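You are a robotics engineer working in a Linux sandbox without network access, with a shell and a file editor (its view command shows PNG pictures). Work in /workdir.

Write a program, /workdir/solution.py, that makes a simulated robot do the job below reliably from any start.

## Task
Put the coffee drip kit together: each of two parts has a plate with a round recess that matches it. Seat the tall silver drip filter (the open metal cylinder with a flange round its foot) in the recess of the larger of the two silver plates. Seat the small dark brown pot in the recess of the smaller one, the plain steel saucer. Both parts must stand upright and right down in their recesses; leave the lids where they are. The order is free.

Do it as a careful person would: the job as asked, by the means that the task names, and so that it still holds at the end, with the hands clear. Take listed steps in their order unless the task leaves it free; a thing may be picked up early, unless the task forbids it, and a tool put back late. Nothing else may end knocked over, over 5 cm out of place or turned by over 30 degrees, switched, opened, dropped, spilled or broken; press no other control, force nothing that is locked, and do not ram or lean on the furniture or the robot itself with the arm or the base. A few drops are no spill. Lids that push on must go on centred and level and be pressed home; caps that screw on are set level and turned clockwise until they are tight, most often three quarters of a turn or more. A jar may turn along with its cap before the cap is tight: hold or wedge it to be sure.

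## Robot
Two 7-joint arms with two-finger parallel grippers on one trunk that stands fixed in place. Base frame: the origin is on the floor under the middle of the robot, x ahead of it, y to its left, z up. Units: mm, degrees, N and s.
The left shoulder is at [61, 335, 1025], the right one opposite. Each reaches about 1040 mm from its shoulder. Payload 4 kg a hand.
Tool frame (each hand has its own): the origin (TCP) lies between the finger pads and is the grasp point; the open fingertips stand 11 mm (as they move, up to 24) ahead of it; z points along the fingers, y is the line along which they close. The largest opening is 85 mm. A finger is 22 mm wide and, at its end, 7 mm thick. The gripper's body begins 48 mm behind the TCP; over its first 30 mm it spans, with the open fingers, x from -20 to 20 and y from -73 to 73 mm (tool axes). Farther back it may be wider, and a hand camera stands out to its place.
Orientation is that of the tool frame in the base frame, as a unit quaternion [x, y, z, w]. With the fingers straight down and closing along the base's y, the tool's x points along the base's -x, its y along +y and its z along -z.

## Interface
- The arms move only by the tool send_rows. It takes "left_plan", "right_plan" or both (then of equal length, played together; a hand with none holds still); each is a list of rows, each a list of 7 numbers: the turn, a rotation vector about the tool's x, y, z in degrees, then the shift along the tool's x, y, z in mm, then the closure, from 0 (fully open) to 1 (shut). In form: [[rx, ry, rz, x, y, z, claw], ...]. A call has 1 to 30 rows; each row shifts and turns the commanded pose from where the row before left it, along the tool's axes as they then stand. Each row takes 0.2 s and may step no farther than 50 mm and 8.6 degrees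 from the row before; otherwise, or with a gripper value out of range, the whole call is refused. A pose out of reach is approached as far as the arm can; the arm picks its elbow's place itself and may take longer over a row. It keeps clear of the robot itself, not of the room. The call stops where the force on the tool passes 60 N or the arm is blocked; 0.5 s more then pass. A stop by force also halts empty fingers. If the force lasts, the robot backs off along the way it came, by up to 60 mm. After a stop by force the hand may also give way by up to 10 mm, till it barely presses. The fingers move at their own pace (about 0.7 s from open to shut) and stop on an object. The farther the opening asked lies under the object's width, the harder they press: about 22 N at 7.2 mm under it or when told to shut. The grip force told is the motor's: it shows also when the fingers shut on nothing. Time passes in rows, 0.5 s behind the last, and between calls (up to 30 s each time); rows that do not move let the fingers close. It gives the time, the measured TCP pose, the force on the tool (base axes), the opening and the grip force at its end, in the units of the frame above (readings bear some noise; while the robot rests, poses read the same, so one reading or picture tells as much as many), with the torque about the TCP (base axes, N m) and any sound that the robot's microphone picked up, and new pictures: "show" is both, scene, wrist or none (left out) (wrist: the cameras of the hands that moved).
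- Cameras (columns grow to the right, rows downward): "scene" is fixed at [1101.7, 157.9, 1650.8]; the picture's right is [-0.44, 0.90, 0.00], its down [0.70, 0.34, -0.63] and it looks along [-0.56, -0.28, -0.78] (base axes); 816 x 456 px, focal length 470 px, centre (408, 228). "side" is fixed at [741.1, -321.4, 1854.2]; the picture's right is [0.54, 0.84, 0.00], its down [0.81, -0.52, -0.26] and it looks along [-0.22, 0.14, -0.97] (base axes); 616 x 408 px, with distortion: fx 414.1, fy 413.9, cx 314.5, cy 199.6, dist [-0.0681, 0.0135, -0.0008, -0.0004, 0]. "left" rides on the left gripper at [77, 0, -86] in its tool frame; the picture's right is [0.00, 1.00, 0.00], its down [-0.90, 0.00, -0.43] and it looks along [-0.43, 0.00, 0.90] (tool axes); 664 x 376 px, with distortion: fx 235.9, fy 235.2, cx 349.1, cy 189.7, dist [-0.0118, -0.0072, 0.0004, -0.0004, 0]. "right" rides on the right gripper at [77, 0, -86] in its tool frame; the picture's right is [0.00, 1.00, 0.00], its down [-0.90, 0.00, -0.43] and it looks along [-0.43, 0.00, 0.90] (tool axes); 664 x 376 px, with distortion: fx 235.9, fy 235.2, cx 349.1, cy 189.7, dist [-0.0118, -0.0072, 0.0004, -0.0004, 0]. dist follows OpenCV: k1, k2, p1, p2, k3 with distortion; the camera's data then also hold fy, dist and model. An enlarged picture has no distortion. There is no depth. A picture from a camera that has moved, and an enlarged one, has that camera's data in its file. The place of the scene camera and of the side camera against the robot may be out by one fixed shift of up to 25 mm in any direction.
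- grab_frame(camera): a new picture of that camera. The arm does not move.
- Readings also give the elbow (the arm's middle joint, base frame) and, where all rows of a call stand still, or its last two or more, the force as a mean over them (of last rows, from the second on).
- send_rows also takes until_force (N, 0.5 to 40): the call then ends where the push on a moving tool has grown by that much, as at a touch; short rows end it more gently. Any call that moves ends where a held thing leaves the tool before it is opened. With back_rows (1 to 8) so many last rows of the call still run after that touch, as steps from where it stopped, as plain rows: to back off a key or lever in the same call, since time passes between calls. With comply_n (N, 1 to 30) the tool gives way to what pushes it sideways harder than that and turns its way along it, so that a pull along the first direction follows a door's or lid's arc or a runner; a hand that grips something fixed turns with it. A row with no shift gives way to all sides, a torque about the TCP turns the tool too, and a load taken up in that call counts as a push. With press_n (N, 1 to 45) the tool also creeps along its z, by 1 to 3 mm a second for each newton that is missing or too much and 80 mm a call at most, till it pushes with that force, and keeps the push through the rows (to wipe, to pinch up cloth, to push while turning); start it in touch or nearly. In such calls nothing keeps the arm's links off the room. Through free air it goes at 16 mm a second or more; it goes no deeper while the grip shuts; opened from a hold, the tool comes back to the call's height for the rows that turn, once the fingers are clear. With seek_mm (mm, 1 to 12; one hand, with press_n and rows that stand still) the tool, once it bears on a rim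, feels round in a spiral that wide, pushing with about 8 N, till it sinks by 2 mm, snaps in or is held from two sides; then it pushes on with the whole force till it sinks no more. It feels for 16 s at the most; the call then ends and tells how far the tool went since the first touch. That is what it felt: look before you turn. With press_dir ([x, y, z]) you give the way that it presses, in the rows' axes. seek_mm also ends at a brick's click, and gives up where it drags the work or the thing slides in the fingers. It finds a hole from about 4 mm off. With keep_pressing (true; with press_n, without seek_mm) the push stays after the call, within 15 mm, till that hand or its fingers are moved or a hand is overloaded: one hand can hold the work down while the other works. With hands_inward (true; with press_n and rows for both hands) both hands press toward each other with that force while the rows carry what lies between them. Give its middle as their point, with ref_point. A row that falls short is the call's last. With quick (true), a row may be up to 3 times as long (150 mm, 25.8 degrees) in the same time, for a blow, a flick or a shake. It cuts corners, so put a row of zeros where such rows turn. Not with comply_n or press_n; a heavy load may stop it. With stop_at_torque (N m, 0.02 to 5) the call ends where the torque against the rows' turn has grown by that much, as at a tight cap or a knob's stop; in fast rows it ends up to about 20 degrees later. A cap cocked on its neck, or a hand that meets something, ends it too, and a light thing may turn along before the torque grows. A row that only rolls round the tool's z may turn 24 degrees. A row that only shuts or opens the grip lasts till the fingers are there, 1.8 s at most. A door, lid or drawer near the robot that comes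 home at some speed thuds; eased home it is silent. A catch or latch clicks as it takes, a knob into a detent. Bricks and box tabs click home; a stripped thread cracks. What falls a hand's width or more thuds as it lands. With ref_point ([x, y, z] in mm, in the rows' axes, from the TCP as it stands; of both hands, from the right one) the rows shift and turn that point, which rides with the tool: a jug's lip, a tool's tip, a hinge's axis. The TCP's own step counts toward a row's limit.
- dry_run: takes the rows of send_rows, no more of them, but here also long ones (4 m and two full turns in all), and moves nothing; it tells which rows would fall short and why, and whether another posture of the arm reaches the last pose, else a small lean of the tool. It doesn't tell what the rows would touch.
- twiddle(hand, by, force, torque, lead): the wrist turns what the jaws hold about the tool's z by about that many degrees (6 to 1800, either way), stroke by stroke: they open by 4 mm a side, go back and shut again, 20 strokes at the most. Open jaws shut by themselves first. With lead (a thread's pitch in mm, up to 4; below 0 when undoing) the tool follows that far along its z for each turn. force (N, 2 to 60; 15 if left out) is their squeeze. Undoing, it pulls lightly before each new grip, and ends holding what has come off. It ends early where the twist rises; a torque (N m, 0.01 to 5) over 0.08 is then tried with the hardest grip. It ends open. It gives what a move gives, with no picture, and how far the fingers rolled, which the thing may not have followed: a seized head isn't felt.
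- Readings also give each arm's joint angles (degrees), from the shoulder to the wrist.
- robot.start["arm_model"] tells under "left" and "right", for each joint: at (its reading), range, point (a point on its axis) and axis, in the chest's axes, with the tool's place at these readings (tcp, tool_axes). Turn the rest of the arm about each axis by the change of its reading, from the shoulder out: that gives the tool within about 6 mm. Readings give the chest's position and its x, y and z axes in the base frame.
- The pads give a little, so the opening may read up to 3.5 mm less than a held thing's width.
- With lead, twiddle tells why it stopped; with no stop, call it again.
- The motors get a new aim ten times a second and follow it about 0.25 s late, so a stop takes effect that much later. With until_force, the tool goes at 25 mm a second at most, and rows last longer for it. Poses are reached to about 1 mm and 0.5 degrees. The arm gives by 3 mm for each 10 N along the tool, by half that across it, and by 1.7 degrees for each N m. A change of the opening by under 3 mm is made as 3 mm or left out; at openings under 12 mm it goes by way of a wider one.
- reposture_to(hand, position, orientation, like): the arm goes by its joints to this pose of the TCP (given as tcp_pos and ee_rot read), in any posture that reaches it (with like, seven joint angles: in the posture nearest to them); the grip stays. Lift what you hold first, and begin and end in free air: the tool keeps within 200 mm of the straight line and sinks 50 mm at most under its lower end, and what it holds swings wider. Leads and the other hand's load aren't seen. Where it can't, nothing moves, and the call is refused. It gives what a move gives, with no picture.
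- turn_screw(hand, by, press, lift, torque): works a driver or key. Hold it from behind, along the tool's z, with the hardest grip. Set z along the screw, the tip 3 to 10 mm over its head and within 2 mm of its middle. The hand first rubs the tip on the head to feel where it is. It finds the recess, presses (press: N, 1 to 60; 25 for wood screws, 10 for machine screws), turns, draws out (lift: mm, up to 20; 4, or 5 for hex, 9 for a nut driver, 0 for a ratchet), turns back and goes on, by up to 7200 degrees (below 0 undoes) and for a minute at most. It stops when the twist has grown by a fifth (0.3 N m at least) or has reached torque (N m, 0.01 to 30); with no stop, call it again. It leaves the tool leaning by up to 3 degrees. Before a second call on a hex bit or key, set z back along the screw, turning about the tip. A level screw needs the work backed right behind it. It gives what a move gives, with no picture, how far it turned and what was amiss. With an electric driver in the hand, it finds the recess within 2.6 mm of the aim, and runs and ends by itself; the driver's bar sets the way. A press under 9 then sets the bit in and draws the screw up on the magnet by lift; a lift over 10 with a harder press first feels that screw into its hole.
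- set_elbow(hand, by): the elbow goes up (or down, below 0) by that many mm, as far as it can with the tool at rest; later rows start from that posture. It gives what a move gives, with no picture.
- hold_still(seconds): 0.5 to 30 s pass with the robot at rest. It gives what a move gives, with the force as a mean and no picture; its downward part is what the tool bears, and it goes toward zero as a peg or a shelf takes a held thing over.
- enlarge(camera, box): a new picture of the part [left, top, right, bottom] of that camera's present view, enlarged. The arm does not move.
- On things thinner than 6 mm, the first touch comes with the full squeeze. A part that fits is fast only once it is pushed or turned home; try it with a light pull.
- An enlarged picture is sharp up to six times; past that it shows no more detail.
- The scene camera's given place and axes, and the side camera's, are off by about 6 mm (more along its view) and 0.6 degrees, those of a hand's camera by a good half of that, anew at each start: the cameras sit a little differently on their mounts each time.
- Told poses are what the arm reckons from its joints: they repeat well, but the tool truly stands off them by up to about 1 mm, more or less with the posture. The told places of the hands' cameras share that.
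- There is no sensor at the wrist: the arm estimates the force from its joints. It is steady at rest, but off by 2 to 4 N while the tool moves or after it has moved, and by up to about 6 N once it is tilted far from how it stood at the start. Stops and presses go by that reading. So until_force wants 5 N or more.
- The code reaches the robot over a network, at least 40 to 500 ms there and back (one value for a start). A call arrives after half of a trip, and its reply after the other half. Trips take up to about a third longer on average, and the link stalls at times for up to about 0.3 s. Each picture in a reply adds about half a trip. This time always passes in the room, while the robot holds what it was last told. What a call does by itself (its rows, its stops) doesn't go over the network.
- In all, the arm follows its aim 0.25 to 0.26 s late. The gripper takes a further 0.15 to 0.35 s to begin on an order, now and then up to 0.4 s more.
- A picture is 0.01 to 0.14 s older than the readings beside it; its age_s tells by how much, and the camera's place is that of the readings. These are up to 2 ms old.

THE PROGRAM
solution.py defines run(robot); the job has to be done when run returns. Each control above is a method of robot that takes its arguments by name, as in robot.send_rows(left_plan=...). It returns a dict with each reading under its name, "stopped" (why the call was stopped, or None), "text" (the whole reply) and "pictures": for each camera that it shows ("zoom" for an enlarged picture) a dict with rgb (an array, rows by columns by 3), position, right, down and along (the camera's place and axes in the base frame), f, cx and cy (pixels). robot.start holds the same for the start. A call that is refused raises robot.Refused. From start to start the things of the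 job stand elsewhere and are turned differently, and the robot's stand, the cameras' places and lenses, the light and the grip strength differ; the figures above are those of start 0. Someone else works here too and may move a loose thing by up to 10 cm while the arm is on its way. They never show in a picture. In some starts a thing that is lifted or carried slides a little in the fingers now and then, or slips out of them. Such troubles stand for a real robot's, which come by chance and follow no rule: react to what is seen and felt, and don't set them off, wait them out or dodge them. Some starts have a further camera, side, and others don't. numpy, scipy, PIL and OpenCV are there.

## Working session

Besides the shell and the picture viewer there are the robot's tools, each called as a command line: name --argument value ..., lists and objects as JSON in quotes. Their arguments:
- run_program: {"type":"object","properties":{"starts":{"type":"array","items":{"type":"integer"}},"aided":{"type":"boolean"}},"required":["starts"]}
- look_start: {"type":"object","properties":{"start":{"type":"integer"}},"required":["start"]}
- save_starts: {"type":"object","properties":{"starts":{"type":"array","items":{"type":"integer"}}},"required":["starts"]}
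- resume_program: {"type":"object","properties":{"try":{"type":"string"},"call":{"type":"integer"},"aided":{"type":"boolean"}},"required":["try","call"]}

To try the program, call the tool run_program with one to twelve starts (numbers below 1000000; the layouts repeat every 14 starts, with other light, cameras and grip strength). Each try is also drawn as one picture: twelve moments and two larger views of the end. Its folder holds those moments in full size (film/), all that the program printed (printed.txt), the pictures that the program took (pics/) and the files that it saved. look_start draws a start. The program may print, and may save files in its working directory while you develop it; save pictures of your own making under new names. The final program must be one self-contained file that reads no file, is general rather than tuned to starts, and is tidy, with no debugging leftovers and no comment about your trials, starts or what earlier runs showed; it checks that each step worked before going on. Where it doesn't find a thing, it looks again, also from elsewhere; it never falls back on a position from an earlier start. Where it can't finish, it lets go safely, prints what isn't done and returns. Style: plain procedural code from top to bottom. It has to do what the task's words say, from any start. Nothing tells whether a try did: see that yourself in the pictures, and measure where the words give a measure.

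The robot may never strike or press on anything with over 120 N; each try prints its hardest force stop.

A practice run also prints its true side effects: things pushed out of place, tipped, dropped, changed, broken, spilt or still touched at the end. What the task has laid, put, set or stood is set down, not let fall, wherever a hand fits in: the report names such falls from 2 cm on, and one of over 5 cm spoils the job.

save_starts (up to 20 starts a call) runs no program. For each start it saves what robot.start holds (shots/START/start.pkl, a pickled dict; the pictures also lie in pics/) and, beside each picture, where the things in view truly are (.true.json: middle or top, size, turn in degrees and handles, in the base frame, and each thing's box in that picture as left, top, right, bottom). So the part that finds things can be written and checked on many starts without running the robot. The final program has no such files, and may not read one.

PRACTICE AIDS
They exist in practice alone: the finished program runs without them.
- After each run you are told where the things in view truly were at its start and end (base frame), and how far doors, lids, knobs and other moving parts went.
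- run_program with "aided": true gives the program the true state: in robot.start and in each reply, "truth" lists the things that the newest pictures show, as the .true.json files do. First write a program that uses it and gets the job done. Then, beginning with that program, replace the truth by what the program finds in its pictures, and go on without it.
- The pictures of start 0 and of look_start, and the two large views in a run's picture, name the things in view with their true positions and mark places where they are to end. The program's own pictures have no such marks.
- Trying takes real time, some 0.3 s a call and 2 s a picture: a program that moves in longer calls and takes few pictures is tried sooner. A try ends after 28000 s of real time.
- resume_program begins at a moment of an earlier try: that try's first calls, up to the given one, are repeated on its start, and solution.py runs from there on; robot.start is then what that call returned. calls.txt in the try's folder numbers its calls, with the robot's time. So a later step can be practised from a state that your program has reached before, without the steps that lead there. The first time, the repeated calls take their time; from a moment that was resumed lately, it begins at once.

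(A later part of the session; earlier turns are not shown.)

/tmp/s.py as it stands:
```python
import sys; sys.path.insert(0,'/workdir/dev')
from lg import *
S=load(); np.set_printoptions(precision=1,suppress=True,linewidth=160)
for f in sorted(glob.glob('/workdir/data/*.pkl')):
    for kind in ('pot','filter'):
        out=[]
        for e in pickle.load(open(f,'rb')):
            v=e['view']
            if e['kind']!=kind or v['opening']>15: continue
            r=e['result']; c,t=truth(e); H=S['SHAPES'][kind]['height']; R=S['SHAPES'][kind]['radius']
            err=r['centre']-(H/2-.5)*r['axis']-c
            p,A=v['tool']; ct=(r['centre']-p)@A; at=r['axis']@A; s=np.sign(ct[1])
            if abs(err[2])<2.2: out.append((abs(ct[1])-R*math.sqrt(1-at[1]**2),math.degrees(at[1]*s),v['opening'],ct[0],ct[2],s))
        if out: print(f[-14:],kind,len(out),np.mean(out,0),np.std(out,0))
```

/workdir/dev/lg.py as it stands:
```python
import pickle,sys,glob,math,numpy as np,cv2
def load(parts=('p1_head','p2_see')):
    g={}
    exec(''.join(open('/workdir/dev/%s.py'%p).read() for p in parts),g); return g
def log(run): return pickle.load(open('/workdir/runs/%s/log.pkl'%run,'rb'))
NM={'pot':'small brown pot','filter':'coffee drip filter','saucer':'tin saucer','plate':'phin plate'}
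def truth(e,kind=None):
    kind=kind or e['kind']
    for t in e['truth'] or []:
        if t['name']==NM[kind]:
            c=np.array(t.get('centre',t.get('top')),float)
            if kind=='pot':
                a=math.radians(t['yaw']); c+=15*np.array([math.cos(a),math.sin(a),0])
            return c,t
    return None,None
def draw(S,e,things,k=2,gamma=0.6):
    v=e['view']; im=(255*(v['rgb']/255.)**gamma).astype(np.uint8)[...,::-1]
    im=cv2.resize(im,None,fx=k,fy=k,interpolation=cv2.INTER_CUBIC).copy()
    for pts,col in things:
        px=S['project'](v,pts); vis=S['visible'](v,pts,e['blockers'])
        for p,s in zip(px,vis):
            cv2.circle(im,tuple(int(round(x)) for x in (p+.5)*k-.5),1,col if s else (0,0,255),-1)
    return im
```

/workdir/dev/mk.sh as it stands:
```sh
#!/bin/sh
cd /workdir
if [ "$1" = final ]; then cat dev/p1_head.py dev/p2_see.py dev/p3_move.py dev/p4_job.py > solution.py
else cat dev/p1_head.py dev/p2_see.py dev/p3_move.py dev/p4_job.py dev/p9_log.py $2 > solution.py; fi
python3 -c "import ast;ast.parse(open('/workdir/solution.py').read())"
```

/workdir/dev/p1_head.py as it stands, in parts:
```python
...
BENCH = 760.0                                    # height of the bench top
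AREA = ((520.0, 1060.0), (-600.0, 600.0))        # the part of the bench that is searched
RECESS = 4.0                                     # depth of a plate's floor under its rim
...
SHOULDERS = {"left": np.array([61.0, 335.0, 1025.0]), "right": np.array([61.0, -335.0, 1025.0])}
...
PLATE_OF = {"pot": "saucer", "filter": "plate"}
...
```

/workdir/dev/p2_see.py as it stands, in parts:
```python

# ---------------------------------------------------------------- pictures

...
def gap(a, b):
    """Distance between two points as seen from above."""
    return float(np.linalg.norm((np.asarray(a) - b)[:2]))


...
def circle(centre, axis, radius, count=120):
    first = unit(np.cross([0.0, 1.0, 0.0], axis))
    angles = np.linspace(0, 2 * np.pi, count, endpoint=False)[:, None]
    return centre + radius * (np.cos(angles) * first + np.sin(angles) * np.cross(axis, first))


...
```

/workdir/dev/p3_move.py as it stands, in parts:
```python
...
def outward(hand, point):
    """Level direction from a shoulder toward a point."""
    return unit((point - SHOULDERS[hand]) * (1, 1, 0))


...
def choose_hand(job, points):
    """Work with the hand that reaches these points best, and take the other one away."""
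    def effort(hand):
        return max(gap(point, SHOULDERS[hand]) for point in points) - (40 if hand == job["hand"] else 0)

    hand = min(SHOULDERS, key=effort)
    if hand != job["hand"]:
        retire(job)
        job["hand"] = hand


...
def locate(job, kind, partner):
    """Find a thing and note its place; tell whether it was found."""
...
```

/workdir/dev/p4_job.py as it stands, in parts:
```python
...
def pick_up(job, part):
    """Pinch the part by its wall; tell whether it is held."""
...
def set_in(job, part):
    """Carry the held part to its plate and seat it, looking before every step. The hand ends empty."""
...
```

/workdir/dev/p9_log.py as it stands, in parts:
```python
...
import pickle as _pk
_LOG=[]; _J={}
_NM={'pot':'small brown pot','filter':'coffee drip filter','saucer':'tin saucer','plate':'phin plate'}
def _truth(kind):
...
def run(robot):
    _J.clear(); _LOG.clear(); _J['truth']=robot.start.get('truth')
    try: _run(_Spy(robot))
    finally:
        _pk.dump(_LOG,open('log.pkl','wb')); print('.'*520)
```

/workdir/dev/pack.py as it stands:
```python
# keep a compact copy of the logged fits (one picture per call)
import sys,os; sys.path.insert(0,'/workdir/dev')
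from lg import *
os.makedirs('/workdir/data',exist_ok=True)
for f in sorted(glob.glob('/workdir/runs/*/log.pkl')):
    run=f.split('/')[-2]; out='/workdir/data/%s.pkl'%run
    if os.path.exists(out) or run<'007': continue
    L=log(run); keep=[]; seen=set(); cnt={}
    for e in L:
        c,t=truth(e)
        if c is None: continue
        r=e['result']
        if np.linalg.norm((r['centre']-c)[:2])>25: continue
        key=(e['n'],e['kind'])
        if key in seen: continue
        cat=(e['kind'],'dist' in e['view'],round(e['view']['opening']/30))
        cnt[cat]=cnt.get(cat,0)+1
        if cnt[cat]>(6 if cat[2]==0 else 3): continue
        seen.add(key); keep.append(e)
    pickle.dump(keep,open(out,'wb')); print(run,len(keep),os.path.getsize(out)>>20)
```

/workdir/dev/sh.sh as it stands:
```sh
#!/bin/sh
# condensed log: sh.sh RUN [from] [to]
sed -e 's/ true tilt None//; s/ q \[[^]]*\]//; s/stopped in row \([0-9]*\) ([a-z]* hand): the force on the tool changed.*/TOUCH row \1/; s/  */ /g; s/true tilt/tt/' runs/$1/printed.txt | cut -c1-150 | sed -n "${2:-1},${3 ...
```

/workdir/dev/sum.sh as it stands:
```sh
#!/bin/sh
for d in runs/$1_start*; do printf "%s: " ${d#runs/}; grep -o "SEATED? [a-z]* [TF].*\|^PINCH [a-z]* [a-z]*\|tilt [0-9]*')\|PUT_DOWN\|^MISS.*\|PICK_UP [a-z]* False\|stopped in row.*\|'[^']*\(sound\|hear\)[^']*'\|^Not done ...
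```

```bash
cd /workdir; dev/sum.sh 010; for d in runs/010_*; do grep -B4 "SEATED? .* False" $d/printed.txt | grep "\(pot\|filter\) zoom" | grep -v "tilt 0" | cut -c7-150; done; python3 - <<'E'
s=open('/workdir/dev/p9_log.py').read()
s=s.replace("; print('.'*520)","; open('log.txt','w').write('\\n'.join(_TXT)+'\\n')")
s=s.replace("_LOG=[]; _J={}\n","""_LOG=[]; _J={}; _TXT=[]; _print=print
def print(*a):
    s=' '.join(str(x) for x in a); _TXT.append(s)
    if s.startswith(('The ','Not done')): _print(s)
""").replace("_LOG.clear();","_LOG.clear(); _TXT.clear();")
open('/workdir/dev/p9_log.py','w').write(s)
E
sed -i 's/printed.txt/log.txt/' dev/sh.sh dev/sum.sh; python3 dev/pack.py >/dev/null; rm runs/010*/log.pkl; df -h /workdir | tail -1; du -sh runs data
```

```text
010_start14: p?F 130.8 0.5 -3.6|PIN pot left|tilt 18')|MISS pot 12 221|p?F 11.6 1.0 -0.3|PIN pot left|tilt 18')|p?T 0.9 0.7 1.3|f?F 207.3 0.9 -4.0|PIN filter right|tilt 15')|MISS filter 55 194|T|f?F 55.2 0.9 5.4|PIN filter right|tilt 15')|f?T 0.8 0.7 0.1|p?T 1.0 0.7 1.3|f?T 0.6 0.7 -0.2|
010_start15: p?F 323.8 0.5 -4.6|PIN pot left|tilt 32')|MISS pot 39 35|T|p?F 38.8 0.7 4.3|PIN pot left|tilt 33')|T|p?T 1.6 0.2 0.8|f?F 178.8 0.5 -3.6|PIN filter right|tilt 23')|MISS filter 55 156|T|f?F 54.7 1.1 4.7|PIN filter right|tilt 23')|f?T 0.3 0.3 -0.3|p?T 1.3 0.2 0.6|f?T 0.2 0.4 -0.0|
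010_start16: p?F 122.7 0.1 -4.6|PIN pot left|tilt 25')|MISS pot 10 289|p?F 9.4 0.5 -0.1|PIN pot left|tilt 27')|p?T 0.6 0.7 0.2|f?F 199.2 0.9 -3.8|PIN filter right|tilt 22')|MISS filter 12 352|T|f?F 14.4 4.0 3.2|PIN filter right|tilt 26')|f?T 1.9 1.0 0.1|p?T 0.7 0.5 0.2|f?T 1.8 0.9 0.0|
010_start18: p?F 358.9 0.3 -5.8|PIN pot left|tilt 16')|MISS pot 10 77|p?F 9.7 0.6 -2.6|PIN pot left|tilt 16')|p?T 0.8 0.7 -0.5|f?F 308.1 0.6 -4.6|PIN filter left|tilt 37')|MISS filter 20 105|T|f?F 21.0 4.4 3.4|PIN filter right|tilt 32')|f?T 1.6 0.8 0.0|p?T 0.6 0.4 -0.7|f?T 1.8 0.8 0.1|
010_start20: p?F 184.1 0.6 -4.8|PIN pot left|tilt 16')|MISS pot 24 155|T|p?F 24.1 5.3 2.7|PIN pot left|tilt 11')|p?T 0.8 0.6 0.4|f?F 192.1 0.7 -3.7|PIN filter right|tilt 17')|MISS filter 12 80|T|f?F 14.7 3.7 2.3|PIN filter right|tilt 20')|f?T 1.7 0.9 0.0|p?T 0.7 0.7 0.8|f?T 1.6 1.0 -0.2|
010_start22: p?F 165.8 0.2 -3.8|PIN pot left|tilt 16')|MISS pot 16 341|p?F 12.0 0.4 0.5|PIN pot left|tilt 16')|p?T 0.8 0.6 0.1|f?F 188.3 0.9 -4.0|PIN filter right|tilt 27')|MISS filter 8 322|T|f?F 7.4 0.9 0.2|PIN filter right|tilt 29')|f?T 0.8 0.7 -0.4|p?T 1.2 0.6 -0.1|f?T 0.3 0.1 1.6|
010_start23: p?F 188.0 0.6 -4.0|PIN pot left|tilt 21')|MISS pot 12 73|p?F 11.3 0.4 -0.7|PIN pot left|tilt 23')|p?T 1.2 0.8 0.6|f?F 203.9 0.7 -3.5|PIN filter right|tilt 15')|MISS filter 8 12|f?F 7.9 0.6 -0.1|PIN filter right|tilt 15')|f?T 3.1 0.8 -0.3|p?T 1.3 0.5 0.6|f?T 3.0 0.7 0.1|
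fit #96 filter zoom [ 838.5 -116.8  854.6] lean 4.0 foot [ 844.5 -115.7  767.8] seen 1.00 sup 0.99 ERR [-0.5  0.7  0.7] true tilt 3
fit #108 filter zoom [863.2 -55.9 855.3] lean 4.4 foot [862.1 -49.3 768.6] seen 1.00 sup 0.99 ERR [0.7 0.4 0.5] true tilt 4
fit #98 filter zoom [790.  -58.7 854.5] lean 3.7 foot [793.3 -54.1 767.7] seen 1.00 sup 0.98 ERR [ 1.6 -0.5  0.6] true tilt 3
/dev/vda        252G  2.9G   79G   4% /
680M	runs
705M	data
```

```bash
cd /workdir; cat > /tmp/v.py <<'E'
import sys; sys.path.insert(0,'/workdir/dev')
from lg import *
S=load(); ims=[]
for s in range(14):
    st=pickle.load(open('/workdir/shots/%d/start.pkl'%s,'rb')); v=st['pictures']['scene']
    im=v['rgb'][...,::-1].copy()
    c=np.array([(520,-490,760),(1040,-490,760),(1040,540,760),(520,540,760),(520,-490,760)],float)
    for a,b in zip(c,c[1:]):
        for p in S['project'](v,np.linspace(a,b,80)): cv2.circle(im,(int(p[0]),int(p[1])),1,(0,255,0),-1)
    im=cv2.resize(im,(500,290),interpolation=cv2.INTER_AREA); cv2.putText(im,str(s),(5,20),0,0.7,(0,255,255),2); ims.append(im)
ims+=[ims[0]*0]*2
cv2.imwrite('/tmp/a.png',np.vstack([np.hstack(ims[i:i+4]) for i in range(0,16,4)]))
E
python3 /tmp/v.py
```

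```text
(no output)
```

View /tmp/a.png

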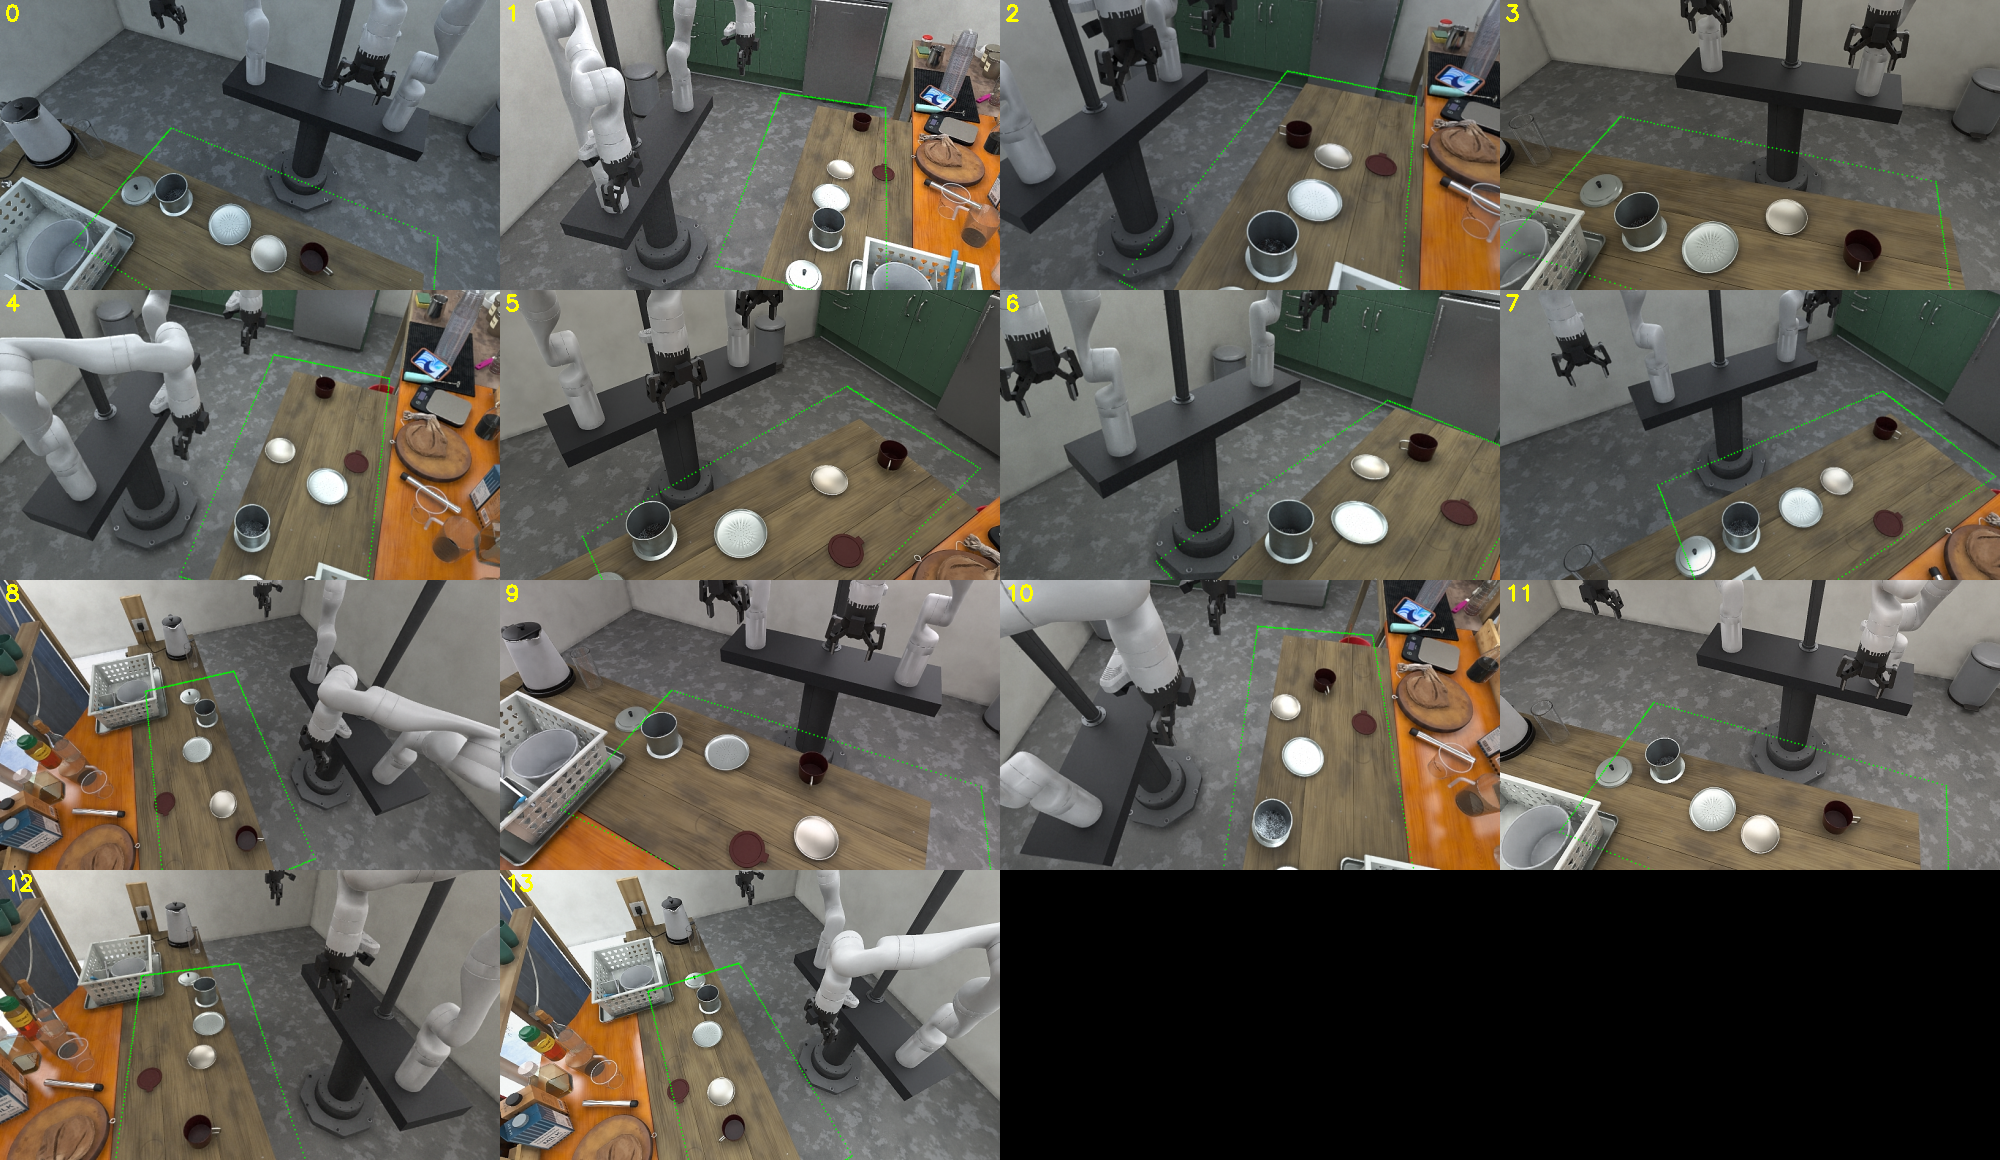

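```bash
cd /workdir; python3 - <<'E'
s=open('dev/p1_head.py').read()
s=s.replace("((520.0, 1060.0), (-600.0, 600.0))","((520.0, 1040.0), (-490.0, 540.0))")
open('dev/p1_head.py','w').write(s)
s=open('dev/p3_move.py').read()
s=s.replace('''    """Work with the hand that reaches these points best, and take the other one away."""
    def effort(hand):
        return max(gap(point, SHOULDERS[hand]) for point in points) - (40 if hand == job["hand"] else 0)
''','''    """Work with the hand that reaches these points best without crossing under the other, and take that one away."""
    def effort(hand):
        reach = max(gap(point, SHOULDERS[hand]) for point in points)
        crossing = max(-point[1] * np.sign(SHOULDERS[hand][1]) for point in points)
        return reach + 2 * max(0, crossing - 100) - (40 if hand == job["hand"] else 0)
''')
open('dev/p3_move.py','w').write(s)
E
cat > dev/x_far.py <<'E'

# ---- test: each part is first carried outward, then the job is done from there
_seat=seat; _follow=follow_plate
def seat(job,part):
    global follow_plate
    if part not in job.setdefault('missed',[]):
        job['missed'].append(part); kind=PLATE_OF[part]
        locate(job,part,kind); real=job['known'][kind]; c=job['known'][part]['centre']
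        far=c+(85 if part=='pot' else 70 if c[1]>-230 else 0)*outward(job['hand'],c); far[2]=768
        if gap(far,c)>1:
            print('MISS far',part,far.round())
            job['known'][kind]=dict(real,centre=far); follow_plate=lambda *a:True
            if pick_up(job,part): set_in(job,part)
            follow_plate=_follow; job['known'][kind]=real
    return _seat(job,part)
E
cat > dev/x_blind.py <<'E'

# ---- test: the fixed cameras give nothing
_cand=candidates
def candidates(view,kind,blockers=()):
    return _cand(view,kind,blockers) if 'tool' in view else []
E
dev/mk.sh dev dev/x_far.py
```

```text
(no output)
```

run_program --starts '[29,17,27]' --aided true

```text
start 29: the program ran to its end; ended at 123 s after 113 calls; force stops 0; side effects: none; picture: runs/011_start29/film.png
truly, at the start (base frame, mm): coffee drip filter middle [837.0, -288.0, 804.0], turned 83.0 degrees; phin plate top [837.0, -109.0, 764.0], turned -93.0 degrees; small brown pot middle [926.0, 385.0, 786.0], turned -95.0 degrees; tin saucer top [859.0, 54.0, 764.0], turned 121.0 degrees
truly, at the end (base frame, mm): coffee drip filter middle [837.0, -109.0, 808.0], turned 93.0 degrees; phin plate top [837.0, -109.0, 764.0], turned -93.0 degrees; small brown pot middle [865.0, 67.0, 790.0], turned -113.0 degrees; tin saucer top [859.0, 54.0, 764.0], turned 121.0 degrees; filter lid middle [787.0, -456.0, 778.0], turned -93.0 degrees
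truly, parts that move: tare button slides from 0 (shut) to 1 (open) mm: -0 at the start, -0 to -0 on the way, -0 at the end; power button slides from 0 (shut) to 1 (open) mm: -0 at the start, -0 to -0 on the way, -0 at the end
The pot is seated in the saucer.
The filter is seated in the plate.

start 17: the program ran to its end; ended at 166 s after 150 calls; force stops 0; side effects: none; picture: runs/011_start17/film.png
truly, at the start (base frame, mm): coffee drip filter middle [890.0, -191.0, 804.0], turned 6.0 degrees; phin plate top [885.0, -12.0, 764.0], turned 28.0 degrees; small brown pot middle [824.0, 337.0, 786.0], turned 177.0 degrees; tin saucer top [750.0, 149.0, 764.0], turned 89.0 degrees; steel saucer middle [750.0, 149.0, 765.0], turned 89.0 degrees
truly, at the end (base frame, mm): coffee drip filter middle [885.0, -11.0, 808.0], turned 19.0 degrees; phin plate top [885.0, -12.0, 764.0], turned 28.0 degrees; small brown pot middle [764.0, 144.0, 790.0], turned 164.0 degrees; tin saucer top [750.0, 149.0, 764.0], turned 89.0 degrees; filter lid middle [808.0, -376.0, 778.0], turned -87.0 degrees; steel saucer middle [750.0, 149.0, 765.0], turned 89.0 degrees; tall glass middle [751.0, -629.0, 835.0], turned -87.0 degrees
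truly, parts that move: tare button slides from 0 (shut) to 1 (open) mm: -0 at the start, -0 to -0 on the way, -0 at the end
The pot is seated in the saucer.
The filter is seated in the plate.

start 27: the program ran to its end; ended at 139 s after 112 calls; force stops 0; side effects: none; picture: runs/011_start27/film.png
truly, at the start (base frame, mm): coffee drip filter middle [768.0, -294.0, 804.0], turned 131.0 degrees; phin plate top [833.0, -135.0, 764.0], turned -92.0 degrees; small brown pot middle [880.0, 289.0, 786.0], turned -165.0 degrees; tin saucer top [863.0, 137.0, 764.0], turned -60.0 degrees
truly, at the end (base frame, mm): coffee drip filter middle [832.0, -135.0, 808.0], turned 139.0 degrees; phin plate top [833.0, -135.0, 764.0], turned -92.0 degrees; small brown pot middle [877.0, 135.0, 790.0], turned -179.0 degrees; tin saucer top [863.0, 137.0, 764.0], turned -60.0 degrees; filter lid middle [792.0, -484.0, 778.0], turned -92.0 degrees; filter plate middle [833.0, -135.0, 765.0], turned -92.0 degrees
truly, parts that move: tare button slides from 0 (shut) to 1 (open) mm: -0 at the start, -0 to -0 on the way, -0 at the end; power button slides from 0 (shut) to 1 (open) mm: -0 at the start, -0 to -0 on the way, -0 at the end
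The pot is seated in the saucer.
The filter is seated in the plate.
```

```bash
cd /workdir; dev/sum.sh 011; dev/mk.sh dev dev/x_blind.py
```

```text
011_start17: MISS far pot [894. 338. 768.]|PIN pot left|tilt 27')|p?F 239.9 0.5 -5.6|PIN pot left|tilt 28')|p?T 2.5 0.3 -0.2|MISS far filter [ 959. -180.  768.]|PIN filter right|tilt 39')|T|f?F 181.3 0.8 -3.9|PIN filter right|tilt 40')|f?T 2.5 1.0 -0.3|p?T 2.6 0.2 -0.3|f?T 1.6 0.4 1.3|
011_start27: MISS far pot [952. 280. 768.]|PIN pot left|tilt 36')|PICK_UP pot False|p?F 210.5 1.0 -4.7|PIN pot left|tilt 26')|p?T 2.2 0.5 0.9|f?F 171.1 0.4 -3.6|PIN filter right|tilt 21')|f?T 0.8 0.5 -0.5|p?T 2.2 0.5 0.6|f?T 0.4 0.4 -0.4|
011_start29: MISS far pot [1010.  377.  768.]|PIN pot left|tilt 46')|PICK_UP pot False|p?F 251.6 0.5 -4.1|PIN pot left|tilt 30')|p?T 0.7 0.2 0.4|f?F 178.9 0.1 -3.5|PIN filter right|tilt 23')|f?T 0.9 0.3 -0.5|p?T 0.6 0.4 1.3|f?T 0.9 0.3 -0.5|
```

run_program --starts '[19,24,32]' --aided true

```text
start 19: the program ran to its end; ended at 132 s after 130 calls; force stops 0; side effects: none; picture: runs/012_start19/film.png
truly, at the start (base frame, mm): coffee drip filter middle [634.0, -350.0, 804.0], turned -104.0 degrees; phin plate top [754.0, -164.0, 764.0], turned -95.0 degrees; small brown pot middle [842.0, 344.0, 786.0], turned 116.0 degrees; tin saucer top [775.0, 148.0, 764.0], turned 32.0 degrees; filter plate middle [754.0, -164.0, 765.0], turned -95.0 degrees; filter lid middle [693.0, -510.0, 778.0], turned -95.0 degrees
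truly, at the end (base frame, mm): coffee drip filter middle [752.0, -164.0, 808.0], turned -92.0 degrees; phin plate top [754.0, -164.0, 764.0], turned -95.0 degrees; small brown pot middle [779.0, 136.0, 790.0], turned 98.0 degrees; tin saucer top [775.0, 148.0, 764.0], turned 32.0 degrees; filter lid middle [693.0, -510.0, 778.0], turned -95.0 degrees; filter plate middle [754.0, -164.0, 765.0], turned -95.0 degrees; steel saucer middle [775.0, 148.0, 765.0], turned 32.0 degrees
truly, parts that move: tare button slides from 0 (shut) to 1 (open) mm: -0 at the start, -0 to -0 on the way, -0 at the end; power button slides from 0 (shut) to 1 (open) mm: -0 at the start, -0 to -0 on the way, -0 at the end
The pot is seated in the saucer.
The filter is seated in the plate.

start 24: the program ran to its end; ended at 165 s after 159 calls; force stops 0; side effects: none; picture: runs/012_start24/film.png
truly, at the start (base frame, mm): coffee drip filter middle [633.0, -312.0, 804.0], turned 175.0 degrees; phin plate top [723.0, -84.0, 764.0], turned -24.0 degrees; small brown pot middle [800.0, 210.0, 786.0], turned 101.0 degrees; tin saucer top [657.0, 104.0, 764.0], turned -96.0 degrees; steel saucer middle [657.0, 104.0, 765.0], turned -96.0 degrees
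truly, at the end (base frame, mm): coffee drip filter middle [723.0, -84.0, 808.0], turned -167.0 degrees; phin plate top [723.0, -84.0, 764.0], turned -24.0 degrees; small brown pot middle [659.0, 92.0, 790.0], turned 87.0 degrees; tin saucer top [657.0, 104.0, 764.0], turned -96.0 degrees; filter lid middle [691.0, -467.0, 778.0], turned -94.0 degrees; steel saucer middle [657.0, 104.0, 765.0], turned -96.0 degrees; filter plate middle [723.0, -84.0, 765.0], turned -24.0 degrees; tall glass middle [602.0, -711.0, 835.0], turned -94.0 degrees
The pot is seated in the saucer.
The filter is seated in the plate.

start 32: the program ran to its end; ended at 137 s after 134 calls; force stops 0; side effects: none; picture: runs/012_start32/film.png
truly, at the start (base frame, mm): coffee drip filter middle [673.0, -310.0, 804.0], turned 121.0 degrees; phin plate top [867.0, -70.0, 764.0], turned -1.0 degrees; small brown pot middle [765.0, 382.0, 786.0], turned -62.0 degrees; tin saucer top [675.0, 23.0, 764.0], turned 55.0 degrees; steel saucer middle [675.0, 23.0, 765.0], turned 55.0 degrees
truly, at the end (base frame, mm): coffee drip filter middle [867.0, -70.0, 808.0], turned 134.0 degrees; phin plate top [867.0, -70.0, 764.0], turned -1.0 degrees; small brown pot middle [676.0, 38.0, 790.0], turned -91.0 degrees; tin saucer top [675.0, 23.0, 764.0], turned 55.0 degrees; filter lid middle [724.0, -486.0, 778.0], turned -92.0 degrees; steel saucer middle [675.0, 23.0, 765.0], turned 55.0 degrees
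The pot is seated in the saucer.
The filter is seated in the plate.
```

```bash
cd /workdir; dev/sum.sh 012
```

```text
012_start19: p?F 217.8 1.0 -4.9|PIN pot left|tilt 18')|p?T 3.2 0.6 -0.4|f?F 219.8 0.3 -3.3|PIN filter right|tilt 15')|T|f?T 0.6 0.1 -0.2|p?T 3.5 0.6 -0.3|f?T 0.5 0.1 -0.2|
012_start24: p?F 184.9 0.8 -5.0|PIN pot left|tilt 16')|PICK_UP pot False|p?F 272.9 0.8 -5.2|PIN pot left|tilt 25')|T|PUT_DOWN|p?F 164.5 0.8 -5.2|PIN pot left|tilt 16')|p?T 3.3 0.7 -0.9|f?F 244.2 0.7 -4.2|PIN filter right|tilt 15')|f?T 1.8 0.9 -1.0|p?T 3.3 0.8 -0.6|f?T 1.8 0.9 -0.7|
012_start32: p?F 359.6 0.6 -4.2|PIN pot left|tilt 16')|T|p?T 0.8 0.5 1.0|f?F 307.3 1.1 -3.9|PIN filter right|tilt 30')|f?T 2.0 0.9 0.2|p?T 1.7 0.8 -0.5|f?T 1.9 0.9 0.2|
```

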